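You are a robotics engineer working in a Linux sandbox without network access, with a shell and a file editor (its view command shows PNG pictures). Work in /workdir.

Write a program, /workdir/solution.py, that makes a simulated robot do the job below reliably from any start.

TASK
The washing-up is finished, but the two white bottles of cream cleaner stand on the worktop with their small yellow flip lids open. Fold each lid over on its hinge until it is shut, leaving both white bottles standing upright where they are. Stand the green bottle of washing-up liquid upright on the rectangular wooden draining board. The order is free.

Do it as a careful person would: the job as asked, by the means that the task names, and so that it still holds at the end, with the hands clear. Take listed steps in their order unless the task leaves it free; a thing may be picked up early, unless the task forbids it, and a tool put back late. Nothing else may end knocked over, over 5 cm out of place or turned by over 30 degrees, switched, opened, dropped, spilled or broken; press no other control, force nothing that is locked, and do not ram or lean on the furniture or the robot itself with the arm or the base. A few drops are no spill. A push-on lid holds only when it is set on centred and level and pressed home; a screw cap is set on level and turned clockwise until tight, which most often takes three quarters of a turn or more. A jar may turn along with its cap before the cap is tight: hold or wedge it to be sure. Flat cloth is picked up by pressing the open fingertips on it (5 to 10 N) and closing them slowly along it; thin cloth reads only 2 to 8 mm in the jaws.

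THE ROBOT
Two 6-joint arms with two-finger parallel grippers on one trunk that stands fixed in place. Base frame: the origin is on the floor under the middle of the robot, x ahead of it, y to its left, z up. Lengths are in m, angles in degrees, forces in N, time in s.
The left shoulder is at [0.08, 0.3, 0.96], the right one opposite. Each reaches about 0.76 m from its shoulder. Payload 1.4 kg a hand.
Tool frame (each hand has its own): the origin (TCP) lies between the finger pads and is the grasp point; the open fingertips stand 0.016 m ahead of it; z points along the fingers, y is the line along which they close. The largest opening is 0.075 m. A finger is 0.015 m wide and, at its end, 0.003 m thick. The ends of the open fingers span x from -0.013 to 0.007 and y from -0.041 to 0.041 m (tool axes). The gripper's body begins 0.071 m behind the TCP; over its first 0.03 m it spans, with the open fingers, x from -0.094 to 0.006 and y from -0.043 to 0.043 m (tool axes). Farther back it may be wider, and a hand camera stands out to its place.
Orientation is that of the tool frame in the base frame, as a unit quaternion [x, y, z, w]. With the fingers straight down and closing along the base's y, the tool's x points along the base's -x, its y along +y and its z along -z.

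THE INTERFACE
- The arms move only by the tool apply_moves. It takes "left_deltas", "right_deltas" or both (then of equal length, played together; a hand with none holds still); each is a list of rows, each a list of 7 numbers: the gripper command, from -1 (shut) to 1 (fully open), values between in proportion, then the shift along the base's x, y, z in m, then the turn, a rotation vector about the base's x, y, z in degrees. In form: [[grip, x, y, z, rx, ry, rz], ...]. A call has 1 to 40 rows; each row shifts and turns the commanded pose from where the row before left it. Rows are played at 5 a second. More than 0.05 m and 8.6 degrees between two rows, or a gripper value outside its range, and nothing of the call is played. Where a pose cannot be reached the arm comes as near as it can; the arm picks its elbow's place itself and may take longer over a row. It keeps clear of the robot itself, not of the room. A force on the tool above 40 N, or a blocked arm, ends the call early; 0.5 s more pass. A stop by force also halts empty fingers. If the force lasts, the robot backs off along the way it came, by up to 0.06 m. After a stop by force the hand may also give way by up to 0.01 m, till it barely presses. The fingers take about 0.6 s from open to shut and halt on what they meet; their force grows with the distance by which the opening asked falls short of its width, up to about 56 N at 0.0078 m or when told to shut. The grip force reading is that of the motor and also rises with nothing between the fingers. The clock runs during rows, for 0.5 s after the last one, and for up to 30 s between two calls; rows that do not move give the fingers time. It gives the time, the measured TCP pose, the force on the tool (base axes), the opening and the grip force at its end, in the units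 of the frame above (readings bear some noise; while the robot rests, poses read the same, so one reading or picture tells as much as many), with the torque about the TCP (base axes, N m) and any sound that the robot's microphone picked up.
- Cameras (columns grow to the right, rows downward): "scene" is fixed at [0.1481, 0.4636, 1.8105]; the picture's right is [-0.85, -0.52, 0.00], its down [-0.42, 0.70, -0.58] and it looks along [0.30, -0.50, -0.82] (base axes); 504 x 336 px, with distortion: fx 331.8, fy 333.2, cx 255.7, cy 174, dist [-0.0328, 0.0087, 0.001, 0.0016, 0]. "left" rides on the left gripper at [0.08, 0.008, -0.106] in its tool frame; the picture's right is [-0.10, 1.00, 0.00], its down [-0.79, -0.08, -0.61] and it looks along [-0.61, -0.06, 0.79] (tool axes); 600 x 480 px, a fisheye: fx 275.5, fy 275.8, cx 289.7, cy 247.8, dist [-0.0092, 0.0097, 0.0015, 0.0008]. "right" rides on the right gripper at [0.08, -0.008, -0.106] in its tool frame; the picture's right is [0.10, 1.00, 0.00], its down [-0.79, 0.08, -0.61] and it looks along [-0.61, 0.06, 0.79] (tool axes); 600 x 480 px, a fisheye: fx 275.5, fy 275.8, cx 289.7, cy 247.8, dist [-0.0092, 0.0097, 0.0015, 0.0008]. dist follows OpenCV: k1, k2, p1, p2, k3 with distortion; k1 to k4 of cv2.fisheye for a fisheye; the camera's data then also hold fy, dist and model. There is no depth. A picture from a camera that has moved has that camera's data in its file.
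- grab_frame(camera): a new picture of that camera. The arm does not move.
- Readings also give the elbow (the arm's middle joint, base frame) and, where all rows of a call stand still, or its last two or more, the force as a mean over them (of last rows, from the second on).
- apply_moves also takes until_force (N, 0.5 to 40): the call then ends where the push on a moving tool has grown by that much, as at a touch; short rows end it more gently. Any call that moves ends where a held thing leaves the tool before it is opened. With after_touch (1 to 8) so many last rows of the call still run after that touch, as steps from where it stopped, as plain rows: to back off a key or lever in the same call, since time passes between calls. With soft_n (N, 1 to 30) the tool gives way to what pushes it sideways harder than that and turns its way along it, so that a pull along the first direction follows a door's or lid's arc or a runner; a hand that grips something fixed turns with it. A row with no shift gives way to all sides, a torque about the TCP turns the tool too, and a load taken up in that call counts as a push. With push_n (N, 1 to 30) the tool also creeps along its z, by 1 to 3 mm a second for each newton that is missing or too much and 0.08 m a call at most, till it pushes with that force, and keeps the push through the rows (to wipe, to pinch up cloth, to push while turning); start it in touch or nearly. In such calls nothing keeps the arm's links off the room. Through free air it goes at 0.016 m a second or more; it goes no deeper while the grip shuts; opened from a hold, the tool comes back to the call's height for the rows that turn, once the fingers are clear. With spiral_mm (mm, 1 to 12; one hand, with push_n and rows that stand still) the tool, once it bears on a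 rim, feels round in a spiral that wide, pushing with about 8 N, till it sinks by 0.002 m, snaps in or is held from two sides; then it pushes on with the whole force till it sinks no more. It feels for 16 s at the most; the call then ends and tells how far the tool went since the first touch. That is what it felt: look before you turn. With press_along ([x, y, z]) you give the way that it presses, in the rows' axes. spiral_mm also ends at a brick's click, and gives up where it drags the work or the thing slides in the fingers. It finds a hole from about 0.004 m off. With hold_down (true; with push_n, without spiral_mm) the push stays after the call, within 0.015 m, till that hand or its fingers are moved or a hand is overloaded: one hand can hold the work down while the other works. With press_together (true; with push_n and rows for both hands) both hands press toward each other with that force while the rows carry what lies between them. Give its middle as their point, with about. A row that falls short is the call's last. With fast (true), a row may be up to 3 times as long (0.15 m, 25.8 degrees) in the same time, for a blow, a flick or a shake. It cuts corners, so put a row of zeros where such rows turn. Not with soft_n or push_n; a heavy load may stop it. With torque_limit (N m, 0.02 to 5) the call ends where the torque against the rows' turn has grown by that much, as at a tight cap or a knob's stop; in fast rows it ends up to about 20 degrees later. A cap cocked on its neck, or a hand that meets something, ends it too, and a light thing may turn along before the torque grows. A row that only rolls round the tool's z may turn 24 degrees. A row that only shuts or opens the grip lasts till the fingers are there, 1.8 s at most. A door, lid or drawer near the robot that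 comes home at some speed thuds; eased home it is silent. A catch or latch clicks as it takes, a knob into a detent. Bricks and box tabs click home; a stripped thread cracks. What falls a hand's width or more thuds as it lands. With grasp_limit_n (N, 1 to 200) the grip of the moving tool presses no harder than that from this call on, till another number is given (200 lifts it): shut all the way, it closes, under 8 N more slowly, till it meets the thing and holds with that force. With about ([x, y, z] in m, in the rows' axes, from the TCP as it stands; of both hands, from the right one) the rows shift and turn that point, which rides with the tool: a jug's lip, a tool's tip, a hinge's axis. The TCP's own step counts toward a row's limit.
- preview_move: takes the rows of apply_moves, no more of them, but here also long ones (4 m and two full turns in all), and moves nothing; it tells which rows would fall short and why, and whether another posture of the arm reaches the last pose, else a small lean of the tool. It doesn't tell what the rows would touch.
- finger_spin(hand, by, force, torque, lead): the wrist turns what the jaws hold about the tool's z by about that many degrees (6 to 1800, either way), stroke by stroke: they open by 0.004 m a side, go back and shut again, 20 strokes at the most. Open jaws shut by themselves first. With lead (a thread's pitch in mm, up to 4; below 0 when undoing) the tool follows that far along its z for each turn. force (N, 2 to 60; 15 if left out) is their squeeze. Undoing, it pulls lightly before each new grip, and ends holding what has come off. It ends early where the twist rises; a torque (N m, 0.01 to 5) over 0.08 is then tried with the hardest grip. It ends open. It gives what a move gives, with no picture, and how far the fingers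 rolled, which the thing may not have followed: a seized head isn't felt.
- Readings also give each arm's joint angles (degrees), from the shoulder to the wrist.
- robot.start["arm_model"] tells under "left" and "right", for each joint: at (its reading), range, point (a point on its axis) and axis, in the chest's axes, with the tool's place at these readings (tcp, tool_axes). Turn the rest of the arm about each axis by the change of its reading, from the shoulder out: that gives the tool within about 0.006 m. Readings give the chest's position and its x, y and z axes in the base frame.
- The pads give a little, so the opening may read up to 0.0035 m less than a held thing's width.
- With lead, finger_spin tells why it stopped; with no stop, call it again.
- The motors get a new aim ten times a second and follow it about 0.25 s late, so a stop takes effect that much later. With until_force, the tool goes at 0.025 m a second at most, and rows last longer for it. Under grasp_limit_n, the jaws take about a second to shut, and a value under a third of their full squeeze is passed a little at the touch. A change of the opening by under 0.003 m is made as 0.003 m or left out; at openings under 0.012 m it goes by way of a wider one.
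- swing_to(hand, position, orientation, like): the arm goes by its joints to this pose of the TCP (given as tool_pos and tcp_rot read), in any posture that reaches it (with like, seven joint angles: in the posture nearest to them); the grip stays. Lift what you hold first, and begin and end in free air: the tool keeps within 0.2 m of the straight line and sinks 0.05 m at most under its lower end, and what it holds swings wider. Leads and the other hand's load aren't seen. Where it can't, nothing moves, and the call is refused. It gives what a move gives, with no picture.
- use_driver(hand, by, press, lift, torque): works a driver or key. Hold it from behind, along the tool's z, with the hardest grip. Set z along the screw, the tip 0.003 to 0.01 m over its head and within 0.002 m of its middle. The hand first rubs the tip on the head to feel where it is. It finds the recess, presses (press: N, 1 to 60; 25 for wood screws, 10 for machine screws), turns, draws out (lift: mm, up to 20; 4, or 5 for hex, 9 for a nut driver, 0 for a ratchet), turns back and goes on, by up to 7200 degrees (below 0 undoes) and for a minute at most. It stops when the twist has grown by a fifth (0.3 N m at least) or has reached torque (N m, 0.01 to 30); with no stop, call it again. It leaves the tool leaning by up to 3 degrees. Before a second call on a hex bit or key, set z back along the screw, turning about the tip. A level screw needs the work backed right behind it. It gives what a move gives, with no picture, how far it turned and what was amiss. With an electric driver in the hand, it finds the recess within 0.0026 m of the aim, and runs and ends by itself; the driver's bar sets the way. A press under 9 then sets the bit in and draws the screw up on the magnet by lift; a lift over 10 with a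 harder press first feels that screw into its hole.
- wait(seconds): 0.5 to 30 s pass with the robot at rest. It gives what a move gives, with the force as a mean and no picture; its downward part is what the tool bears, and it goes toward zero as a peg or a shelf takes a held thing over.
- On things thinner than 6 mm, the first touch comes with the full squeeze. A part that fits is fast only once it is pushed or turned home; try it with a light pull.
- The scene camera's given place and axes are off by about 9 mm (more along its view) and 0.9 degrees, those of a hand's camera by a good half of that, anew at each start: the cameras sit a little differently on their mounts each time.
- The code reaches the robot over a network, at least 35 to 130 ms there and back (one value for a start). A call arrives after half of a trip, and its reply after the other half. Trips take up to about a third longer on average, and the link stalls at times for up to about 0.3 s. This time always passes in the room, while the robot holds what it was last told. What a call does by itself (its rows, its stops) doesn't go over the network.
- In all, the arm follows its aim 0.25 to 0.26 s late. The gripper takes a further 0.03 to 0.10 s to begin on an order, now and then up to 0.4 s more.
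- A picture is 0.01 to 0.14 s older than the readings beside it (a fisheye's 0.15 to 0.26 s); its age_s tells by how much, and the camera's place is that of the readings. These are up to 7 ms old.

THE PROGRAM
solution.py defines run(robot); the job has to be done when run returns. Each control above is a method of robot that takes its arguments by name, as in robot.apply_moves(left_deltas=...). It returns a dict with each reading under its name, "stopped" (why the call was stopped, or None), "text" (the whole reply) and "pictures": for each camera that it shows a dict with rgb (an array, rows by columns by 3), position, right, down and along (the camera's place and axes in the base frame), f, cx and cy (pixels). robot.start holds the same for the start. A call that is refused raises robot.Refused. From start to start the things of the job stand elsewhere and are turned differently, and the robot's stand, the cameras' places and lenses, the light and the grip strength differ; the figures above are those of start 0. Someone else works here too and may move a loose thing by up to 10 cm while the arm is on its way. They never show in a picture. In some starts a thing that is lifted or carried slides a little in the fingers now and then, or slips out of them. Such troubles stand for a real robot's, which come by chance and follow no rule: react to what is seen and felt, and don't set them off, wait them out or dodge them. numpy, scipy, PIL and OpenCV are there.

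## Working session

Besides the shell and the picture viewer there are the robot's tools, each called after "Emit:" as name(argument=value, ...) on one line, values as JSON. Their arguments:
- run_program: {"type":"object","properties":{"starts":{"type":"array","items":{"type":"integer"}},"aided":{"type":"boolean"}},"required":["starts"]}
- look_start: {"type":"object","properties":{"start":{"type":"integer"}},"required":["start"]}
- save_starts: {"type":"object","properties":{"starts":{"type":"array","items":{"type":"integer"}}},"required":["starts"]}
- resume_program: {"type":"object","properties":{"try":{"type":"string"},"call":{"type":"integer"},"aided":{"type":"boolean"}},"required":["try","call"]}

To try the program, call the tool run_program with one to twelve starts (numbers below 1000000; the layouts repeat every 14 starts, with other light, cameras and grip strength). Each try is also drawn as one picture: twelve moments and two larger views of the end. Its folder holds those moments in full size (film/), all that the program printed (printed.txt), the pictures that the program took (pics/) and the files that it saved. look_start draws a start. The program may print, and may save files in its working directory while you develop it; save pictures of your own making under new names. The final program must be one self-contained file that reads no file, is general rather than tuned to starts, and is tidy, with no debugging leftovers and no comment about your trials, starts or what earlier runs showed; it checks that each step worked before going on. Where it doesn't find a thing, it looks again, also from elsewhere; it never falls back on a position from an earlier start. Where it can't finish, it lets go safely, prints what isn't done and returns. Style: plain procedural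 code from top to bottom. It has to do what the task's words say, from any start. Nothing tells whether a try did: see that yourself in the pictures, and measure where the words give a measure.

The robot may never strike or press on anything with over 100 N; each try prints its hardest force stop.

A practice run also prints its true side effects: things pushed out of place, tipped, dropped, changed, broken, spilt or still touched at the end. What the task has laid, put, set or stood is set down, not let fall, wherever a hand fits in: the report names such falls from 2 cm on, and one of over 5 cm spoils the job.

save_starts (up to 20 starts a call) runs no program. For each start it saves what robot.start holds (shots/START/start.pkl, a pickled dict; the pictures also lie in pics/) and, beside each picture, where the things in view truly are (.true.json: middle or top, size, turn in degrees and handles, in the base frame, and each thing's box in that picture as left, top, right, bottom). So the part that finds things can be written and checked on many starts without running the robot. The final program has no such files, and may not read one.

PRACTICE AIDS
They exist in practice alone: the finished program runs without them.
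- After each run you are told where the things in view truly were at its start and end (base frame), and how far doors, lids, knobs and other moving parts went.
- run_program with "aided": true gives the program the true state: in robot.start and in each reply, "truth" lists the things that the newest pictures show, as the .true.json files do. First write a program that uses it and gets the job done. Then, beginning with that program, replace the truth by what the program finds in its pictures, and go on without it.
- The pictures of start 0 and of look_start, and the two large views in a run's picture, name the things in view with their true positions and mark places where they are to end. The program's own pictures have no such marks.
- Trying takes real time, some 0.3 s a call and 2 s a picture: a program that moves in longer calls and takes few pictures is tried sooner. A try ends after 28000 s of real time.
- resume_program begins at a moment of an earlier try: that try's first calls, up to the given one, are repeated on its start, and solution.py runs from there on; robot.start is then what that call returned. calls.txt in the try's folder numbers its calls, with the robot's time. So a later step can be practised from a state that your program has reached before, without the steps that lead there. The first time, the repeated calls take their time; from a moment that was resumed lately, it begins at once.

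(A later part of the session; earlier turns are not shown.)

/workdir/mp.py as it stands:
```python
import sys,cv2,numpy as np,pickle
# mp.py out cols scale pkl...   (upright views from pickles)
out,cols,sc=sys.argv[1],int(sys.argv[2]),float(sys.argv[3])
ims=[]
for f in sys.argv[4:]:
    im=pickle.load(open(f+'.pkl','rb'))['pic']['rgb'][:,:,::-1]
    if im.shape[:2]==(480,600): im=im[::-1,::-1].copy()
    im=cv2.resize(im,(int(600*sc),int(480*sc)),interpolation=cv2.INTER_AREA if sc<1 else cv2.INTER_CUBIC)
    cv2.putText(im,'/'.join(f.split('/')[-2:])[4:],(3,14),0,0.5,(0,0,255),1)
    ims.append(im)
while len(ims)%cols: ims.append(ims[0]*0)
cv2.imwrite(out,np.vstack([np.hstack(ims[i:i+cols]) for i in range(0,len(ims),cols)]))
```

```bash
cd /workdir && cat p2.py; echo ------; cat dbg.py; echo -----; cat sm.py; echo -----; cat lg.py; echo ----; cat t14.py
```

```text
# ---------------------------------------------------------------- moving

def pointing(heading, dip):
    """Tool axes with the fingers toward the heading, dipped below level, the camera beneath."""
    return turn_by(heading * UP) @ turn_by([0, 90 + dip, 0])


def from_shoulder(arm, place):
    """Level distance and heading from the arm's shoulder to the place."""
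    x, y = place[0] - 0.06, place[1] - 0.3 * arm["side"]
    return np.hypot(x, y), np.degrees(np.arctan2(y, x))


def read(arm, name):
    return np.array(arm["reading"][f"{arm['hand']}_{name}"])


def pose(arm):
    return read(arm, "tool_pos"), Rotation.from_quat(read(arm, "tcp_rot")).as_matrix()


def play(arm, rows, **options):
    """Plays rows of shift and turn; tells whether they ran to their end."""
    rows = [[arm["grip"], *map(float, row)] for row in rows]
    arm["reading"] = arm["robot"].apply_moves(**{arm["hand"] + "_deltas": rows}, **options)
    arm["clicked"] |= "click" in str(arm["reading"].get("heard"))
    return arm["reading"]["stopped"] is None


def shift(arm, by, turn=(0, 0, 0), step=0.03):
    count = min(int(max(np.linalg.norm(by) / step, np.linalg.norm(turn) / 7)) + 1, 39)
    return play(arm, [np.r_[by, turn] / count] * count + [np.zeros(6)])


def move(arm, position, axes, step=0.03, within=0.02):
    """Moves the tool by what it is read to lack, until it is within the given distance."""
    for _ in range(4):
        now, frame = pose(arm)
        turn = Rotation.from_matrix(axes @ frame.T).as_rotvec(degrees=True)
        if not shift(arm, position - now, turn, step):
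            return False
        if np.linalg.norm((pose(arm)[0] - position) * [1, 1, 0.7]) < within:
            break
    return True


def set_grip(arm, grip):
    if grip != arm["grip"]:
        arm["grip"] = grip
        play(arm, [np.zeros(6)] * 4)


def look(arm):
    view = view_of(arm["robot"].grab_frame(camera=arm["hand"])["pictures"][arm["hand"]])
    position, axes = pose(arm)
    if arm["mount_share"] < 0.88 and arm["grip"] == OPEN:
        mount, share = camera_mount(view, position, axes, read(arm, "grip_width"))
        if share > arm["mount_share"]:
            arm["mount"], arm["mount_share"] = mount, share
    return dict(view, position=position + axes @ arm["mount"][0], axes=arm["mount"][1] @ axes.T)


def rest(arm):
    move(arm, np.array([0.27, 0.28 * arm["side"], 1.14]), pointing(min(0, -30 * arm["side"]), 38))


def unfold(arm):
    """From hanging fingers to the resting place, keeping off the worktop's edge."""
    (x, y, z), axes = pose(arm)
    dip = -np.degrees(np.arcsin(axes[2, 2]))
    move(arm, np.array([x - 0.035, y, max(z, 0.95) + 0.06]), pointing(0, min(75, dip - 5)))
    move(arm, np.array([min(x - 0.035, 0.4), y, 1.12]), pointing(0, 50))
    rest(arm)


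def clear_heading(wanted, place, whites):
    """The heading nearest to the wanted one at which a hand at the place clears these bottles."""
    def room(heading):
        line = place[:3] + np.linspace(-0.3, 0, 31)[:, None] * pointing(heading, 0)[:, 2]
        return min([0.095] + [np.linalg.norm((line - white)[:, :2], axis=1).min() for white in whites])

    return max(wanted + np.array([0, 10, -10, 20, -20, 30, -30]), key=room)


# ---------------------------------------------------------------- the survey

def survey(left, right, foot, attempt):
    """The green bottle, the white bottles and the board. The green bottle, whose foot is at the
    given height, serves to bring the cameras' aims into agreement."""
    y, heading = LOOKOUTS[attempt % len(LOOKOUTS)]
    rest(right)
    views = [look(right), view_of(right["robot"].grab_frame(camera="scene")["pictures"]["scene"])]
    if attempt:
        move(left, np.array([0.27, y + 0.45, 1.22]), pointing(heading - 45, 38))
    views.append(look(left))
    if attempt:
        rest(left)
    move(right, np.array([0.31, y, 1.22]), pointing(heading, 38))
    views.append(look(right))

    height = foot + GREEN_HEIGHT
    greens = [find_green(view, [0.55, -0.1, height], [0.3, 0.6, 0.06 * (view["model"] == "fisheye")])
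              for view in views]
    green = next((greens[i] for i in (3, 0, 2, 1) if greens[i] is not None), None)
    if green is not None:
        if greens[0] is not None and np.linalg.norm(greens[0][:2] - green[:2]) > 0.03:
            return None, [], None
        views = [aimed(view, seen[:3] - 0.1 * UP, np.r_[green[:2], height - 0.1])
                 for view, seen in zip(views, greens) if seen is not None]
    return green, find_whites(views), find_board(views)


# ---------------------------------------------------------------- the green bottle

def grasp_green(arm, green, whites):
    """Closes in on the bottle, look by look, and takes its cap; gives the bottle as held."""
    for gap, dip, span in ((0.14, 30, 0.12), (0.075, 0, 0.03), (0.04, 0, 0.012), (0, 0, 0.008)):
        heading = clear_heading(from_shoulder(arm, green)[1], green, whites)
        place = green[:3] - gap * pointing(heading, 0)[:, 2] + (0.025 if dip else 0.005) * UP
        if not move(arm, place, pointing(heading, dip), 0.03 if gap > 0.05 else 0.015, 0.003 + gap / 10):
            return None
        headings = (30, 90, 150) if dip else (green[5],)
        seen = find_green(look(arm), green[:3], [span, span, min(span, 0.03)], headings)
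        if seen is None or np.linalg.norm(seen[:2] - green[:2]) > min(span + 0.005, 0.035):
            return None
        green = seen
    set_grip(arm, SHUT)
    if not 0.022 < read(arm, "grip_width") < 0.036:
        set_grip(arm, OPEN)
        return None
    return green


def route(start, end, whites):
    """Places from start to end, about 5 cm apart, that keep off the white bottles."""
    count = int(np.linalg.norm(end - start) / 0.045) + 1
    places = np.linspace(start, end, count + 1)[1:]
    for white in whites:
        away = (places[:-1] - white) * [1, 1, 0]
        places[:-1] += unit(away) * np.maximum(0.13 - np.linalg.norm(away, axis=1), 0)[:, None]
    return places


def slide_of(arm, held):
    """How far the bottle has slid down from its place in the tool frame; None if it is gone."""
    if read(arm, "grip_width") < 0.006:
        return None
    position, axes = pose(arm)
    expected = position + axes @ held[:3]
    heading = held[5] + np.degrees(np.arctan2(axes[1, 2], axes[0, 2]))
    seen = find_green(look(arm), expected - 0.009 * UP, [0.006, 0.006, 0.018], (heading,))
    return 0.0 if seen is None else max(0.0, expected[2] - seen[2])


def set_down(arm):
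    """Lowers the bottle until it is borne, eases the arm and lets go."""
    start = pose(arm)[0][2]
    for lowered in np.arange(0.008, 0.1, 0.008):
        shift(arm, -0.008 * UP)
        if pose(arm)[0][2] - (start - lowered) > 0.016:
            break
    shift(arm, -(SAG - 0.012) * UP, DROOP * pose(arm)[1][:, 1], 0.01)
    set_grip(arm, 0.1)


def carry_green(arm, green, spot, whites):
    """Carries the held bottle low to the spot and stands it there; tells whether it got there."""
    start, axes = pose(arm)
    held = np.r_[(green[:3] - start) @ axes, 0, 0, green[5] - np.degrees(np.arctan2(axes[1, 2], axes[0, 2]))]
    shift(arm, SAG * UP, -DROOP * axes[:, 1], 0.01)
    slide, arrived = 0.0, False
    for place in [start, *route(start, np.r_[spot[:2], start[2]], whites)]:
        axes = pointing(clear_heading(from_shoulder(arm, place)[1], place, whites), 0)
        arrived = move(arm, place + (LIFT + slide) * UP, axes, 0.015, 0.006)
        slide = slide_of(arm, held)
        if slide is None:
            return False
        if not arrived:
            break
    set_down(arm)
    return arrived


def let_go(arm):
    """Opens the hand, draws it back along its fingers and rests it."""
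    set_grip(arm, OPEN)
    position, axes = pose(arm)
    shift(arm, -np.clip(position[0] - 0.34, 0.05, 0.4) * unit(axes[:, 2] * [1, 1, 0]))
    rest(arm)


def stand_green(left, right):
    """Stands the green bottle on the board; gives whether it stands there, and the white bottles."""
    foot, misses, whites = WORKTOP, 0, []
    for attempt in range(8):
        green, found, board = survey(left, right, foot, misses)
        whites = max(found, whites, key=len)
        if green is None or board is None or (len(whites) < 2 and misses < 2):
            misses += 1
            continue
        middle, along = board
        nearer = np.cross(UP, along) * -np.sign(np.cross(UP, along)[0])
        if np.all(np.abs(np.array([along, nearer]) @ (green[:3] - middle)) < BOARD[:2] / 2 - 0.025):
            return True, whites
        spot = min((middle + a * along + b * nearer for a, b in SPOTS),
                   key=lambda place: max(from_shoulder(right, place)[0], 0.69))
        green = grasp_green(right, green, whites)
        if green is not None and carry_green(right, green, spot, whites):
            foot = WORKTOP + BOARD[2]
        let_go(right)
    return False, whites


# ---------------------------------------------------------------- the lids

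def tip_to(arm, cap, offset, axes, step=0.03, within=0.02):
    """Brings the shut fingers' tip to an offset from the cap, given in the cap's own axes."""
    return move(arm, cap[:3] + frame_of(cap) @ offset - axes @ TIP, axes, step, within)


def look_at_cap(arm, cap, span):
    return find_cap(look(arm), cap[:3], [span, span, min(span, 0.045)], cap[5], (5, 60, 120))


def fold_lid(arm, cap, axes):
    """Pushes the open lid from behind over its hinge, until it lies on its catch."""
    return (tip_to(arm, cap, [-0.065, 0, 0.022], axes, within=0.004)
            and tip_to(arm, cap, [-0.02, 0, 0.026], axes, 0.005)
            and tip_to(arm, cap, [0.006, 0, 0.022], axes, 0.005, 0.004)
            and tip_to(arm, cap, [0.008, 0, 0.01], axes, 0.005))


def snap_lid(arm, cap, axes):
    """Snaps the folded lid into its catch by a short push from above, brisker each time."""
    for stroke in STROKES:
        tip_to(arm, cap, ABOVE_LID, axes, within=0.008)
        if arm["clicked"]:
            return
        seen = look_at_cap(arm, cap, 0.012)
        if seen is None or not 1.5 < seen[6] < 45 or np.linalg.norm(seen[:2] - cap[:2]) > 0.015:
            return
        cap = np.r_[seen[:3], cap[3:]]
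        if tip_to(arm, cap, ABOVE_LID, axes, within=0.003):
            down = np.r_[-stroke * UP, 0, 0, 0]
            play(arm, [down, 0 * down, -down], fast=True)


def shut_lid(arm, place, others):
    """Shuts the lid of the white bottle near the place; tells whether it is shut."""
    heading = clear_heading(from_shoulder(arm, place)[1], place, others)
    move(arm, place - 0.15 * pointing(heading, 0)[:, 2] + 0.05 * UP, pointing(heading, 28))
    cap = look_at_cap(arm, np.r_[place, 0, 0, 0], 0.06)
    if cap is None:
        return False

    # With the hand side-on, the wrist gives way least under a downward push.
    axes = pointing(clear_heading(from_shoulder(arm, cap)[1] - 40 * arm["side"], cap, others), 8)
    beside = np.array([-0.055, 0, 0.035]) - 0.05 * axes[:, 2]
    tip_to(arm, cap, beside, axes, within=0.006)
    cap = look_at_cap(arm, cap, 0.035)
    if cap is None:
        return False
    set_grip(arm, TOGETHER)
    arm["clicked"] = False
    if cap[6] < 30 or fold_lid(arm, cap, axes):
        snap_lid(arm, cap, axes)
    tip_to(arm, cap, ABOVE_LID, axes)
    tip_to(arm, cap, beside + 0.01 * UP, axes)
    cap = look_at_cap(arm, cap, 0.02)
    return cap is not None and cap[6] < (8 if arm["clicked"] else 1.5)


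def shut_lids(left, right, whites, standing):
    """Shuts the left lid, then the right one; gives the names of those that stay open."""
    still_open = []
    for index, name in enumerate(("left", "right")):
        for attempt in range(4):
            if attempt or len(whites) < 2:
                found = survey(left, right, WORKTOP + standing * BOARD[2], attempt)[1]
                whites = max(found, whites, key=len)
                rest(right)
            if index >= len(whites):
                continue
            place, others = whites[index], whites[:index] + whites[index + 1:]
            arm = right if index and standing and from_shoulder(right, place)[0] < 0.6 else left
            shut = shut_lid(arm, place, others)
            rest(arm)
            set_grip(arm, OPEN)
            if shut:
                break
        else:
            still_open.append(name)
    return still_open


def run(robot):
    left, right = (dict(robot=robot, hand=hand, side=side, reading=robot.start, grip=OPEN,
                        mount_share=-1, clicked=False) for hand, side in (("left", 1), ("right", -1)))
    unfold(right)
    unfold(left)
    standing, whites = stand_green(left, right)
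    rest(right)
    if not standing:
        print("Not done: the green bottle does not stand on the draining board.")
    for name in shut_lids(left, right, whites, standing):
        print(f"Not done: the lid of the {name} white bottle is not shut.")
------


import pickle as _pk
np.set_printoptions(precision=4, suppress=True, linewidth=200)
_LOG = open("log.txt", "w")
def note(*a):
    print(*a, file=_LOG, flush=True)
class _Spy:
    def __init__(self, robot):
        self.robot, self.start, self.last, self.n, self.k = robot, robot.start, robot.start, 0, 0
    def tr(self, r):
        out = ""
        for t in r.get("truth") or []:
            if t["name"] == "washing-up liquid":
                out += " G %s tilt %s foot %s" % (t["centre"], t["tilt"], t["foot_top_z"][0])
            if "flip lid" in t["name"] and "now" in t:
                out += " %s %s%s" % ("L2" if "second" in t["name"] else "L1", t["now"], t["pivot"])
        return out
    def apply_moves(self, **kw):
        r = self.last = self.robot.apply_moves(**kw); self.k += 1
        for h in ("left", "right"):
            if h + "_deltas" in kw:
                rows = np.array(kw[h + "_deltas"]); R = Rotation.from_quat(r[h + "_tcp_rot"]).as_matrix()
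                note("%3d t%.1f %s n%d g%.2f d%s r%s -> %s y%.1f d%.1f r%.1f F%s w%.4f/%.0f" % (
                    self.k, r["time"], h[0], len(rows), rows[-1, 0], np.round((rows[0, 1:4] if kw.get("fast") else rows[:, 1:4].sum(0)) * 1000).astype(int), np.round(rows[:, 4:].sum(0)).astype(int),
                    np.array(r[h + "_tool_pos"]), np.degrees(np.arctan2(R[1, 2], R[0, 2])), -np.degrees(np.arcsin(R[2, 2])), np.degrees(np.arcsin(R[2, 1])),
                    np.round(r[h + "_wrist_force"]).astype(int), r[h + "_grip_width"], r[h + "_grasp_force"]),
                    "TAP" if kw.get("fast") else "", r["stopped"] or "", r.get("heard") or "", self.tr(r))
        return r
    def grab_frame(self, camera):
        r = self.robot.grab_frame(camera=camera); self.k += 1
        _pk.dump(dict(pic=r["pictures"][camera], truth=r.get("truth"), r={k: v for k, v in self.last.items() if k not in ("pictures", "text", "truth")}), open("v%d.pkl" % self.k, "wb"))
        note("%3d picture %s" % (self.k, camera))
        return r
    def __getattr__(self, name):
        self.k += 1
        return getattr(self.robot, name)
def _logged(f):
    def g(*a, **k):
        out = f(*a, **k); note("    ", f.__name__, out[1] if f.__name__ == "camera_mount" else out); return out
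    return g
for _n in ("find_green", "find_cap", "find_whites", "find_board", "camera_mount"):
    globals()[_n] = _logged(globals()[_n])
_run = run
def run(robot):
    _run(_Spy(robot))
-----
import sys,re,glob,numpy as np
# sm.py NNN : one line per try
for d in sorted(glob.glob(f'runs/{sys.argv[1]}_start*'),key=lambda d:int(d.split('start')[1])):
    L=open(d+'/log.txt').read().replace('\n        ',' ').split('\n'); ev=[]; lastG=None; lastL={}
    for l in L:
        m=re.match(r' *(\d+) (t|picture)',l)
        if m: k=int(m.group(1))
        if 'find_board' in l: ev.append('S' if 'None' not in l else 'S-noboard')
        if 'find_whites' in l and l.count('array')<2: ev.append('whites%d'%l.count('array'))
        if 'find_cap None' in l: ev.append(f'{k}:nocap')
        if 'find_green None' in l: ev.append(f'{k}:nog')
        if 'camera_mount' in l and float(l.split()[-1])<0.88: ev.append('mount%.2f'%float(l.split()[-1]))
        m=re.match(r' *\d+ t\S+ (\w) n\d+ g(\S+) d\[(.*?)\].* w(\S+)/\S+(.*?)( L[12] .*| G .*)?$',l)
        if m:
            rest=m.group(5).strip()
            if 'TAP' in rest: ev.append(m.group(1)+m.group(3).split()[-1]+('!' if 'click' in rest else '')); rest=rest.replace('TAP','').replace('click','').strip()
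            if rest: ev.append(f'{k}:[{rest[:50]}]')
            if m.group(2)=='-1.00':
                w=float(m.group(4))
                if lastG is None or abs(w-lastG)>0.002: ev.append('w%.0f'%(w*1000))
                lastG=w
            else: lastG=None
    print(d[5:],' '.join(ev),'|',open(d+'/printed.txt').read().strip()[-200:])
-----
import sys,re
# lg.py run from to : compact log
L=open(f'runs/{sys.argv[1]}/log.txt').read().replace('array(','').replace('\n        ',' ').split('\n')
a,b=int(sys.argv[2]),int(sys.argv[3]); k=0; mode=sys.argv[4] if len(sys.argv)>4 else ''
for l in L:
    m=re.match(r' *(\d+) (t|picture)',l)
    if m: k=int(m.group(1))
    if a<=k<=b and ' picture ' not in l:
        if 'g' not in mode: l=re.sub(r' G \[[^]]*\] tilt \S+ foot \S+','',l)
        if 'l' not in mode: l=re.sub(r' L[12] \S+\[[^]]*\]','',l)
        elif 'p' not in mode: l=re.sub(r'( L[12] [-0-9.]+)\[[^]]*\]',r'\1',l)
        if 'f' not in mode: l=re.sub(r' F\[[^]]*\]','',l)
        l=re.sub(r' t[0-9.]+ ',' ',l); l=re.sub(r'(\d\.\d{3})\d',r'\1',l)
        print(re.sub(r' +',' ',l if m else f'{k} '+l))
----
from t8 import *
from vis import draw
import re,glob,os
def looks(run,fn='find_cap'):
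    """(k, view, logged result, truth) for each logged call of fn"""
    L=open(f'runs/{run}/log.txt').read().replace('\n        ',' ').split('\n'); M={}; out=[]
    for l in L:
        m=re.match(r' *(\d+) picture (\w+)',l)
        if m: k,h=int(m.group(1)),m.group(2)
        if 'camera_mount' in l:
            v,_=load(run,f'v{k}'); m_,q=camera_mount(v,v['p'],v['R'],0.075)
            if q>M.get(h+'q',-1): M[h]=m_; M[h+'q']=q
        if fn in l:
            v,T=load(run,f'v{k}',M); x=re.findall(r'-?\d+\.\d*(?:e-?\d+)?',l.split(fn)[1])
            out.append((k,v,np.array(x,float) if x else None,T))
    return out
def crop(v,shape,x,size):
    im=v['rgb'][:,:,::-1].copy(); k=3; im=cv2.resize(im,None,fx=k,fy=k,interpolation=cv2.INTER_CUBIC)
    P=[x[:3]+p@frame_of(x).T for p in shape(x,True)[0]]; draw(im,v,P,k=k)
    uv=project(v,np.vstack(P))*k; c=((uv.min(0)+uv.max(0))/2).astype(int); r=int((uv.max(0)-uv.min(0)).max()*0.75)
    im=cv2.copyMakeBorder(im,r,r,r,r,0)[max(c[1],0):c[1]+2*r,max(c[0],0):c[0]+2*r]
    im=cv2.resize(im,(size,size),interpolation=cv2.INTER_AREA)
    return im[::-1,::-1].copy() if v['model']=='fisheye' else im
def sheet(ims,cols,out='tmp/m.png'):
    ims=list(ims)
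    while len(ims)%cols: ims.append(ims[0]*0)
    cv2.imwrite(out,np.vstack([np.hstack(ims[i:i+cols]) for i in range(0,len(ims),cols)]))
if __name__=='__main__':
    ims=[]
    for run,ks in (('015_start1',(61,82,91,107,112,115,126)),('015_start6',(63,69,91,95,100)),('015_start11',(68,105,113,118))):
        last=None
        for k,v,x,T in looks(run):
            if k in ks:
                y=x if x is not None else last
                im=crop(v,cap_shape,y,300); cv2.putText(im,f'{run[9:]}:{k}',(3,14),0,0.5,(0,0,255),1); ims.append(im)
            if x is not None: last=x
    sheet(ims,6)
```

```bash
cd /workdir; ls; ls runs | tail -30
```

```text
base.py
cam.py
dbg.py
e1.py
e10.py
e11.py
e2.py
e3.py
e4.py
e5.py
e6.py
e7.py
e8.py
e9.py
fingerfit.py
kin.py
lg.py
m0.py
mk.sh
mont.py
mounts.pkl
mounts2.pkl
mp.py
p1.py
p2.py
pics
runs
shape.pkl
shapefit.py
shots
sm.py
solution.py
start0
t1.py
t10.py
t11.py
t12.py
t13.py
t14.py
t15.py
t16.py
t2.py
t3.py
t4.py
t5.py
t6.py
t7.py
t8.py
t9.py
tmp
v019.py
vis.py
004_start12
004_start13
004_start3
004_start4
004_start6
004_start7
004_start8
005_start1
006_start1
007_start1
008_start1
009_start1
010_start1
011_start1
014_start1
014_start4
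015_start1
015_start11
015_start6
016_start11
017_start11
018_start11
019_start0
019_start2
019_start3
019_start4
019_start5
019_start7
019_start8
019_start9
```

```bash
cd /workdir && python3 sm.py 019; python3 lg.py 019_start0 10 75 gf | cut -c1-200
```

```text
019_start0 S w28 22:[stopped in row 7 (right hand): the arm was blocked] 24:[stopped in row 4 (right hand): the arm was blocked] S w28 50:[stopped in row 4 (right hand): the held thing left] w0 S w28 85:[stopped in row 2 (right hand): the arm was blocked] S l-60 l-75! r-60 r-75! | 
019_start2 mount0.84 S w28 36:[stopped in row 2 (right hand): the arm was blocked] mount0.84 51:nog S mount0.78 mount0.79 l-60! r-60 r-75! | 
019_start3 mount0.34 S w28 mount0.60 53:nog S l-60 l-75! l-60 l-75! | 
019_start4 S w28 22:[stopped in row 7 (right hand): the held thing left] w0 S w28 44:[stopped in row 4 (right hand): the held thing left] w0 S w28 77:[stopped in row 2 (right hand): the arm was blocked] S l-60! r-60! | 
019_start5 S w30 52:nog S l-60! r-60! | 
019_start7 S 16:nog S 28:nog S w30 74:nog S l-60 l-75! r-60! | 
019_start8 mount0.80 S w30 35:nog mount0.80 59:nog S l-60 l-75! r-60! | 
019_start9 mount0.88 S w29 24:nog 26:nog 28:nog 30:nog 32:nog S l-60! r-60! | 
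10 camera_mount 0.914341463414634
 11 r n5 g1.00 d[40 80 80] r[0 0 5] -> [ 0.310 -0.198 1.218] y5.2 d37.7 r0.2 F[ 0 -2 -4] w0.075/0 G [0.523, -0.231, 1.012] tilt 0 foot 0.9
12 find_green [ 0.527 -0.227 1.128 -1.147 -0.221 120.603]
12 find_green [ 0.504 -0.227 1.096 -0.287 0.316 130.476 ]
12 find_green [ 0.567 -0.272 1.092 0.393 -0.487 134.049]
12 find_green [ 0.532 -0.222 1.123 1.420 -0.414 117.536]
12 find_whites [[0.55 , 0.16 , 1.105]), [ 0.538, -0.036, 1.105])]
12 find_board ([ 0.755 , -0.102, 0.91 ]), [ 0., -1., 0.]))
 13 r n5 g1.00 d[ 84 -46 -70] r[ 1 -8 4] -> [ 0.392 -0.243 1.151] y9.2 d30.1 r-0.0 F[1 1 2] w0.075/0 G [0.523, -0.231, 1.012] tilt 0 foot 0.9
14 find_green [ 0.533 -0.23 1.121 -0.904 -0.561 115.909]
 15 r n6 g1.00 d[ 66 2 -25] r[ 5 -30 -1] -> [ 0.460 -0.241 1.129] y8.4 d0.0 r-0.1 F[-1 1 1] w0.075/0 G [0.523, -0.231, 1.012] tilt 0 foot 0.9
16 find_green [ 0.523 -0.233 1.123 0.176 0.123 109.921]
 17 r n3 g1.00 d[24 3 -2] r[0 0 0] -> [ 0.482 -0.238 1.119] y8.4 d1.0 r-0.2 F[-3 1 -2] w0.075/0 G [0.523, -0.231, 1.012] tilt 0 foot 0.9
18 find_green [ 0.520 -0.232 1.121 -0.568 -0.348 117.057]
 19 r n4 g1.00 d[38 6 7] r[ 0 -1 0] -> [ 0.520 -0.233 1.128] y8.2 d-0.4 r0.1 F[-4 -1 -2] w0.075/0 G [0.523, -0.231, 1.012] tilt 0 foot 0.9
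20 find_green [ 0.517 -0.232 1.118 -0.555 -1.253 118.231]
 21 r n4 g-1.00 d[0 0 0] r[0 0 0] -> [ 0.520 -0.233 1.128] y8.4 d-0.5 r-0.0 F[-3 0 0] w0.028/56 G [0.523, -0.232, 1.013] tilt 1 foot 0.9
 22 r n7 g-1.00 d[ 0 0 56] r[ 2 -11 0] -> [ 0.523 -0.232 1.129] y8.3 d-1.2 r0.1 F[0 0 0] w0.028/56 stopped in row 7 (right hand): the arm was blocked; the commanded pose is now the measured one G [0.5
 23 r n4 g-1.00 d[-3 0 42] r[0 1 0] -> [ 0.521 -0.232 1.130] y8.3 d6.2 r-0.0 F[ 0 1 -7] w0.028/56 G [0.515, -0.234, 1.014] tilt 5 foot 0.898
 24 r n4 g-1.00 d[-2 0 40] r[ 1 -6 0] -> [ 0.519 -0.232 1.128] y8.4 d8.0 r0.0 F[-1 -1 -1] w0.028/56 stopped in row 4 (right hand): the arm was blocked; the commanded pose is now the measured one G [0.
25 find_green [ 0.512 -0.235 1.117 1.138 1.322 109.581]
 26 r n2 g-1.00 d[ 0 0 -8] r[0 0 0] -> [ 0.520 -0.232 1.127] y8.5 d7.1 r0.0 F[0 0 3] w0.028/56 G [0.51, -0.234, 1.014] tilt 7 foot 0.898
 27 r n2 g-1.00 d[ 0 0 -8] r[0 0 0] -> [ 0.521 -0.232 1.128] y8.3 d5.7 r0.1 F[1 0 3] w0.028/56 G [0.511, -0.234, 1.014] tilt 7 foot 0.898
 28 r n2 g-1.00 d[ 0 0 -8] r[0 0 0] -> [ 0.522 -0.232 1.128] y8.4 d4.4 r0.1 F[1 1 4] w0.028/56 G [0.512, -0.234, 1.015] tilt 7 foot 0.898
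 29 r n6 g-1.00 d[ 0 0 -44] r[-2 11 0] -> [ 0.530 -0.230 1.125] y8.5 d6.8 r0.1 F[-2 0 3] w0.028/56 G [0.516, -0.233, 1.015] tilt 9 foot 0.897
 30 r n4 g0.10 d[0 0 0] r[0 0 0] -> [ 0.526 -0.231 1.090] y8.5 d13.8 r0.2 F[2 0 2] w0.041/0 G [0.496, -0.235, 1.013] tilt 1 foot 0.9
 31 r n4 g1.00 d[0 0 0] r[0 0 0] -> [ 0.525 -0.231 1.086] y8.6 d14.6 r0.2 F[1 0 0] w0.075/0 G [0.497, -0.234, 1.013] tilt 0 foot 0.9
 32 r n8 g1.00 d[-183 -28 0] r[0 0 0] -> [ 0.341 -0.260 1.080] y8.2 d15.1 r0.3 F[0 1 2] w0.075/0 G [0.497, -0.234, 1.013] tilt 0 foot 0.9
 33 r n5 g1.00 d[-71 -20 59] r[-2 23 -8] -> [ 0.269 -0.279 1.134] y0.1 d38.4 r-0.3 F[-1 -2 -3] w0.075/0 G [0.497, -0.234, 1.013] tilt 0 foot 0.9
 34 r n2 g1.00 d[1 0 6] r[0 0 0] -> [ 0.270 -0.280 1.140] y0.1 d38.0 r-0.1 F[0 1 1] w0.075/0 G [0.497, -0.234, 1.013] tilt 0 foot 0.9
 38 r n5 g1.00 d[39 80 79] r[0 0 5] -> [ 0.307 -0.201 1.219] y4.7 d38.3 r0.1 F[-1 0 2] w0.075/0 G [0.497, -0.234, 1.013] tilt 0 foot 0.9
39 find_green [ 0.497 -0.232 1.13 -0.776 0.020 124.214]
39 find_green [ 0.477 -0.230 1.095 -0.211 0.119 134.121]
39 find_green [ 0.509 -0.230 1.094 0.645 -0.679 -57.332]
39 find_green [ 0.506 -0.226 1.121 1.529 -0.571 114.842]
39 find_whites [[0.554, 0.156, 1.105]), [ 0.542, -0.036, 1.105])]
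39 find_board ([ 0.761, -0.103, 0.91 ]), [ 0., -1., 0.]))
 40 r n5 g1.00 d[ 62 -48 -73] r[ 1 -8 5] -> [ 0.369 -0.248 1.149] y9.7 d30.1 r0.2 F[1 2 2] w0.075/0 G [0.497, -0.234, 1.013] tilt 0 foot 0.9
41 find_green [ 0.506 -0.233 1.121 -0.962 -0.870 115.181]
 42 r n6 g1.00 d[ 62 4 -22] r[ 5 -30 -1] -> [ 0.431 -0.243 1.130] y8.5 d-0.4 r-0.1 F[0 1 2] w0.075/0 G [0.497, -0.234, 1.013] tilt 0 foot 0.9
43 find_green [ 0.496 -0.235 1.123 -0.021 0.078 109.599]
 44 r n3 g1.00 d[26 2 -2] r[0 0 0] -> [ 0.456 -0.241 1.121] y8.4 d0.8 r-0.2 F[-2 1 -1] w0.075/0 G [0.497, -0.234, 1.013] tilt 0 foot 0.9
45 find_green [ 0.494 -0.235 1.121 -0.220 -0.681 112.163]
 46 r n4 g1.00 d[38 6 5] r[ 0 -1 0] -> [ 0.493 -0.236 1.126 ] y8.3 d0.2 r0.0 F[-3 0 -2] w0.075/0 G [0.497, -0.234, 1.013] tilt 0 foot 0.9
47 find_green [ 0.492 -0.235 1.119 -0.489 -1.052 115.812]
 48 r n4 g-1.00 d[0 0 0] r[0 0 0] -> [ 0.494 -0.235 1.127] y8.4 d-0.2 r-0.0 F[-1 -1 0] w0.028/56 G [0.497, -0.235, 1.013] tilt 1 foot 0.9
 49 r n7 g-1.00 d[ 0 0 56] r[ 2 -11 0] -> [ 0.495 -0.236 1.132] y8.5 d-1.1 r-0.0 F[-1 0 -3] w0.028/56 G [0.499, -0.235, 1.015] tilt 1 foot 0.902
 50 r n4 g-1.00 d[-1 0 37] r[0 1 0] -> [ 0.497 -0.235 1.214 ] y8.2 d-8.9 r0.3 F[1 0 0] w0.000/43 stopped in row 4 (right hand): the held thing left the tool; the commanded pose is now the measured one
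 51 r n4 g1.00 d[0 0 0] r[0 0 0] -> [ 0.497 -0.235 1.213 ] y8.1 d-8.7 r0.2 F[0 0 0] w0.074/0 G [0.499, -0.235, 1.013] tilt 1 foot 0.9
 52 r n7 g1.00 d[-156 -22 0] r[0 0 0] -> [ 0.342 -0.258 1.217] y8.1 d-9.4 r0.1 F[0 2 2] w0.074/0 G [0.5, -0.235, 1.013] tilt 0 foot 0.9
 53 r n8 g1.00 d[-72 -22 -78] r[-4 47 -8] -> [ 0.269 -0.279 1.135] y0.2 d38.4 r-0.1 F[ 0 0 -3] w0.074/0 G [0.5, -0.235, 1.013] tilt 0 foot 0.9
 54 r n2 g1.00 d[ 0 -1 4] r[0 0 0] -> [ 0.270 -0.279 1.138] y0.3 d38.3 r0.0 F[ 0 1 -2] w0.074/0 G [0.5, -0.235, 1.013] tilt 0 foot 0.9
 58 r n6 g1.00 d[39 80 81] r[0 0 5] -> [ 0.309 -0.201 1.220] y4.9 d37.6 r0.4 F[-2 -3 -6] w0.074/0 G [0.5, -0.235, 1.013] tilt 0 foot 0.9
59 find_green [ 0.504 -0.233 1.127 -0.969 -0.129 121.827]
59 find_green [ 0.481 -0.231 1.095 -0.329 0.217 135.319]
59 find_green [ 0.531 -0.262 1.094 0.208 -0.275 118.313]
59 find_green [ 0.509 -0.226 1.122 1.525 -0.517 117.447]
59 find_whites [[0.554, 0.16 , 1.105]), [ 0.538, -0.04 , 1.105])]
59 find_board ([ 0.755 , -0.104, 0.91 ]), [ 0.052, -0.998, 0. ]))
 60 r n5 g1.00 d[ 62 -48 -73] r[ 0 -8 5] -> [ 0.371 -0.247 1.148] y9.1 d30.6 r0.1 F[2 2 2] w0.074/0 G [0.5, -0.235, 1.013] tilt 0 foot 0.9
61 find_green [ 0.507 -0.233 1.122 -0.906 -0.705 118.379]
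 62 r n6 g1.00 d[ 62 3 -21] r[ 5 -30 -1] -> [ 0.432 -0.245 1.130] y8.4 d-0.5 r-0.3 F[-1 0 1] w0.074/0 G [0.5, -0.235, 1.013] tilt 0 foot 0.9
63 find_green [ 0.500 -0.236 1.122 0.113 0.071 109.992]
 64 r n3 g1.00 d[28 3 -3] r[0 1 0] -> [ 0.459 -0.242 1.121] y8.1 d0.5 r-0.1 F[-5 1 -4] w0.074/0 G [0.5, -0.235, 1.013] tilt 0 foot 0.9
65 find_green [ 0.498 -0.235 1.123 -0.685 -0.041 118.553 ]
 66 r n4 g1.00 d[39 7 7] r[0 0 0] -> [ 0.496 -0.236 1.128 ] y8.2 d0.2 r-0.1 F[-4 -1 -1] w0.074/0 G [0.5, -0.235, 1.013] tilt 0 foot 0.9
67 find_green [ 0.495 -0.233 1.119 -0.459 -1.118 117.736]
 68 r n4 g-1.00 d[0 0 0] r[0 0 0] -> [ 0.497 -0.235 1.129 ] y8.4 d-0.0 r0.0 F[-3 -1 0] w0.028/56 G [0.5, -0.236, 1.013] tilt 1 foot 0.9
 69 r n7 g-1.00 d[ 0 0 56] r[ 2 -11 0] -> [ 0.499 -0.236 1.133] y8.2 d-1.2 r-0.2 F[-2 0 -8] w0.028/56 G [0.503, -0.236, 1.015] tilt 1 foot 0.902
 70 r n4 g-1.00 d[-2 1 37] r[0 1 0] -> [ 0.502 -0.234 1.161 ] y8.2 d0.2 r-0.1 F[ 0 -1 -8] w0.028/56 G [0.503, -0.235, 1.042] tilt 1 foot 0.928
 71 r n2 g-1.00 d[-5 0 10] r[0 0 0] -> [ 0.500 -0.234 1.169] y8.5 d0.6 r0.3 F[ 1 0 -8] w0.028/56 G [0.5, -0.235, 1.05] tilt 1 foot 0.936
72 find_green [ 0.496 -0.236 1.158 -0.166 -0.402 121.887]
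 73 r n4 g-1.00 d[37 6 3] r[ 0 -1 0] -> [ 0.532 -0.229 1.175] y8.7 d-0.3 r0.2 F[-4 -1 -7] w0.028/56 G [0.533, -0.23, 1.056] tilt 1 foot 0.943
74 find_green [ 0.528 -0.230 1.164 -0.460 -1.105 124.075]
 75 r n5 g-1.00 d[45 7 -3] r[0 0 0] -> [ 0.577 -0.222 1.173] y8.6 d-0.2 r-0.0 F[-5 -1 -7] w0.028/56 G [0.578, -0.223, 1.054] tilt 1 foot 0.941
```

```bash
cd /workdir && cat t8.py | head -40; python3 lg.py 019_start7 11 45 g | cut -c1-170
```

```text
from p1 import *
import pickle,time,sys
np.set_printoptions(precision=3,suppress=True,linewidth=170)
def load(run,name,mounts=None):
    d=pickle.load(open(f'/workdir/runs/{run}/{name}.pkl','rb')); v=view_of(d['pic'])
    if v['model']=='fisheye':
        h=min(('left','right'),key=lambda h:np.linalg.norm(np.array(d['r'][h+'_tool_pos'])-v['position']))
        v['p']=np.array(d['r'][h+'_tool_pos']); v['R']=Rotation.from_quat(d['r'][h+'_tcp_rot']).as_matrix()
        if mounts: v['position']=v['p']+v['R']@mounts[h][0]; v['axes']=mounts[h][1]@v['R'].T
    return v,d['truth']
def truths(s):
    import json
    T={}
    for k in (s%14,s%14+14,s%14+28):
        for t in json.load(open(f'shots/{k}/pics/000_scene.true.json'))['things']:
            T.setdefault(t['name'],set()).add(tuple(t['centre']))
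    return np.array(list(T['washing-up liquid'])[0]),np.array(sorted(T['cream cleaner'],key=lambda c:c[1])),np.array(list(T['draining board'])[0])
if __name__=='__main__':
  old=pickle.load(open('mounts.pkl','rb')); M={}
  for s in (1,3,4,6,7,8,10,11,12,13):
    run=f'004_start{s}'; m={}
    for h,n in(('right','homeR'),('left','homeL')):
        v,_=load(run,n); t=time.time(); m[h],q=camera_mount(v,v['p'],v['R'],0.075); print(s,h,m[h][0]*1000,round(q,2),round(time.time()-t,1),end=' | ')
    print(); M[s]=m
    G,W,B=truths(s); G[2]=0.9+GREEN_HEIGHT; W[:,2]=1.105
    for n in('scene','homeR','homeL','b0','g0','g1'):
        v,_=load(run,n,m); t=time.time()
        g=find_green(v,[0.5,-0.1,0.9+GREEN_HEIGHT],[0.2,0.5,0 if n=='scene' else 0.06]); t1=time.time()-t
        ws=spot(v,WHITE_PATTERN,[0.52,0,1.105],[0.2,0.55,0 if n=='scene' else 0.06])
        print('  ',n,'green',None if g is None else (np.round((g[0][:3]-G)*1000),np.round(g[0][3:5],1),round(g[1],2)),'%.1fs'%t1,'white',' '.join('%s %.2f'%(np.round((p-W[np.argmin(np.linalg.norm(W-p,axis=1))])*1000).astype(int),sc) for p,sc in ws[:4]))
  pickle.dump(M,open('mounts2.pkl','wb'))
 11 r n6 g1.00 d[40 81 80] r[0 0 5] -> [ 0.311 -0.199 1.217] y4.9 d37.7 r0.0 w0.074/0 G [0.459, -0.127, 1.012] tilt 0 foot 0.9
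12 find_green [ 0.442 -0.127 1.074 -0.596 -0.157 118.040]
12 find_green [ 0.471 -0.12 1.096 -0.069 -0.052 124.782]
12 find_green [ 0.459 -0.154 1.053 0.676 -1.092 102.769]
12 find_green [ 0.447 -0.135 1.081 -1.382 -0.494 114.122]
12 find_whites [[0.534, 0.204, 1.105]), [0.522, 0. , 1.105])]
12 find_board ([ 0.745, -0.05 , 0.91 ]), [ 0., -1., 0.]))
 13 r n5 g1.00 d[ 8 9 -112] r[ 2 -8 18] -> [ 0.318 -0.19 1.108] y22.3 d30.3 r0.1 w0.074/0 G [0.459, -0.127, 1.012] tilt 0 foot 0.9
14 find_green [ 0.456 -0.128 1.084 -1.999 -0.083 124.376]
 15 r n6 g1.00 d[ 69 32 -19] r[ 12 -28 1] -> [ 0.388 -0.158 1.091] y23.6 d-0.1 r-0.1 w0.074/0 G [0.459, -0.127, 1.012] tilt 0 foot 0.9
16 find_green None
 17 r n3 g1.00 d[-46 -20 0] r[0 0 0] -> [ 0.343 -0.178 1.093] y23.7 d-0.8 r-0.2 w0.074/0 G [0.459, -0.127, 1.012] tilt 0 foot 0.9
 18 r n8 g1.00 d[ -74 -102 46] r[ -8 38 -23] -> [ 0.268 -0.279 1.132] y0.2 d38.4 r-0.1 w0.074/0 G [0.459, -0.127, 1.012] tilt 0 foot 0.9
 19 r n2 g1.00 d[ 2 -1 7] r[0 0 0] -> [ 0.271 -0.280 1.140] y-0.2 d38.3 r-0.1 w0.074/0 G [0.459, -0.127, 1.012] tilt 0 foot 0.9
 23 r n5 g1.00 d[39 81 79] r[0 0 5] -> [ 0.308 -0.2 1.220] y5.8 d38.0 r0.4 w0.074/0 G [0.459, -0.127, 1.012] tilt 0 foot 0.9
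24 find_green [ 0.442 -0.129 1.072 -0.451 -0.015 119.739]
24 find_green [ 0.471 -0.119 1.096 -0.093 -0.133 124.329 ]
24 find_green [ 0.462 -0.160 1.050 0.559 -0.878 102.973]
24 find_green [ 0.447 -0.135 1.081 -1.296 -0.597 114.333]
24 find_whites [[0.538, 0.208, 1.105]), [0.522, 0. , 1.105])]
24 find_board ([ 0.745, -0.049, 0.91 ]), [ 0., -1., 0.]))
 25 r n5 g1.00 d[ 10 10 -114] r[ 2 -8 18] -> [ 0.318 -0.190 1.107] y22.3 d30.3 r0.1 w0.074/0 G [0.459, -0.127, 1.012] tilt 0 foot 0.9
26 find_green [ 0.455 -0.127 1.083 -2.165 0.109 124.362 ]
 27 r n6 g1.00 d[ 69 34 -19] r[ 12 -28 1] -> [ 0.387 -0.157 1.091 ] y23.8 d-0.3 r-0.1 w0.074/0 G [0.459, -0.127, 1.012] tilt 0 foot 0.9
28 find_green None
 29 r n3 g1.00 d[-46 -20 0] r[0 0 0] -> [ 0.343 -0.176 1.094] y23.8 d-1.2 r-0.1 w0.074/0 G [0.459, -0.127, 1.012] tilt 0 foot 0.9
 30 r n8 g1.00 d[ -73 -103 45] r[ -8 39 -23] -> [ 0.269 -0.280 1.131] y-0.2 d38.6 r-0.5 w0.074/0 G [0.459, -0.127, 1.012] tilt 0 foot 0.9
 31 r n2 g1.00 d[0 0 9] r[ 0 -1 0] -> [ 0.269 -0.280 1.140] y0.1 d38.2 r-0.3 w0.074/0 G [0.459, -0.127, 1.012] tilt 0 foot 0.9
 35 r n5 g1.00 d[40 80 80] r[0 0 5] -> [ 0.308 -0.199 1.219] y5.6 d38.2 r0.6 w0.074/0 G [0.459, -0.127, 1.012] tilt 0 foot 0.9
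36 find_green [ 0.442 -0.129 1.072 -0.378 -0.399 126.723]
36 find_green [ 0.471 -0.120 1.096 -0.200 -0.063 124.448]
36 find_green [ 0.459 -0.157 1.052 0.817 -1.310 105.811]
36 find_green [ 0.424 -0.141 1.093 -1.831 -0.126 138.093 ]
36 find_whites [[0.498, 0.172, 1.105]), [ 0.502, -0.004, 1.105])]
36 find_board ([ 0.708, -0.049, 0.91 ]), [ 0., -1., 0.]))
 37 r n5 g1.00 d[ -12 2 -101] r[ 1 -8 18] -> [ 0.296 -0.198 1.121] y23.0 d30.1 r0.3 w0.074/0 G [0.459, -0.127, 1.012] tilt 0 foot 0.9
38 find_green [ 0.455 -0.128 1.082 -1.717 -0.084 115.018]
 39 r n6 g1.00 d[ 90 41 -35] r[ 12 -28 1] -> [ 0.387 -0.157 1.087] y23.4 d-0.1 r-0.1 w0.074/0 G [0.459, -0.127, 1.012] tilt 0 foot 0.9
40 find_green [ 0.468 -0.127 1.086 -2.096 -0.242 107.164]
 41 r n5 g1.00 d[45 14 4] r[ 0 0 -1] -> [ 0.429 -0.145 1.083] y22.8 d0.7 r-0.2 w0.074/0 G [0.459, -0.127, 1.012] tilt 0 foot 0.9
42 find_green [ 0.469 -0.128 1.088 -2.334 0.062 112.387 ]
 43 r n4 g1.00 d[40 17 10] r[ 0 -1 0] -> [ 0.469 -0.127 1.095] y22.8 d0.0 r-0.2 w0.074/0 G [0.459, -0.127, 1.012] tilt 0 foot 0.9
44 find_green [ 0.470 -0.130 1.090 -1.475 1.103 110.850]
 45 r n4 g-1.00 d[0 0 0] r[0 0 0] -> [ 0.469 -0.128 1.095] y22.7 d0.0 r-0.2 w0.030/60 G [0.459, -0.126, 1.013] tilt 0 foot 0.9
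```

```bash
cd /workdir && python3 mp.py tmp/m.png 3 0.7 runs/019_start7/v14 runs/019_start7/v16 runs/019_start7/v28 runs/019_start9/v20 runs/019_start9/v24 runs/019_start9/v30
```

```text
(no output)
```

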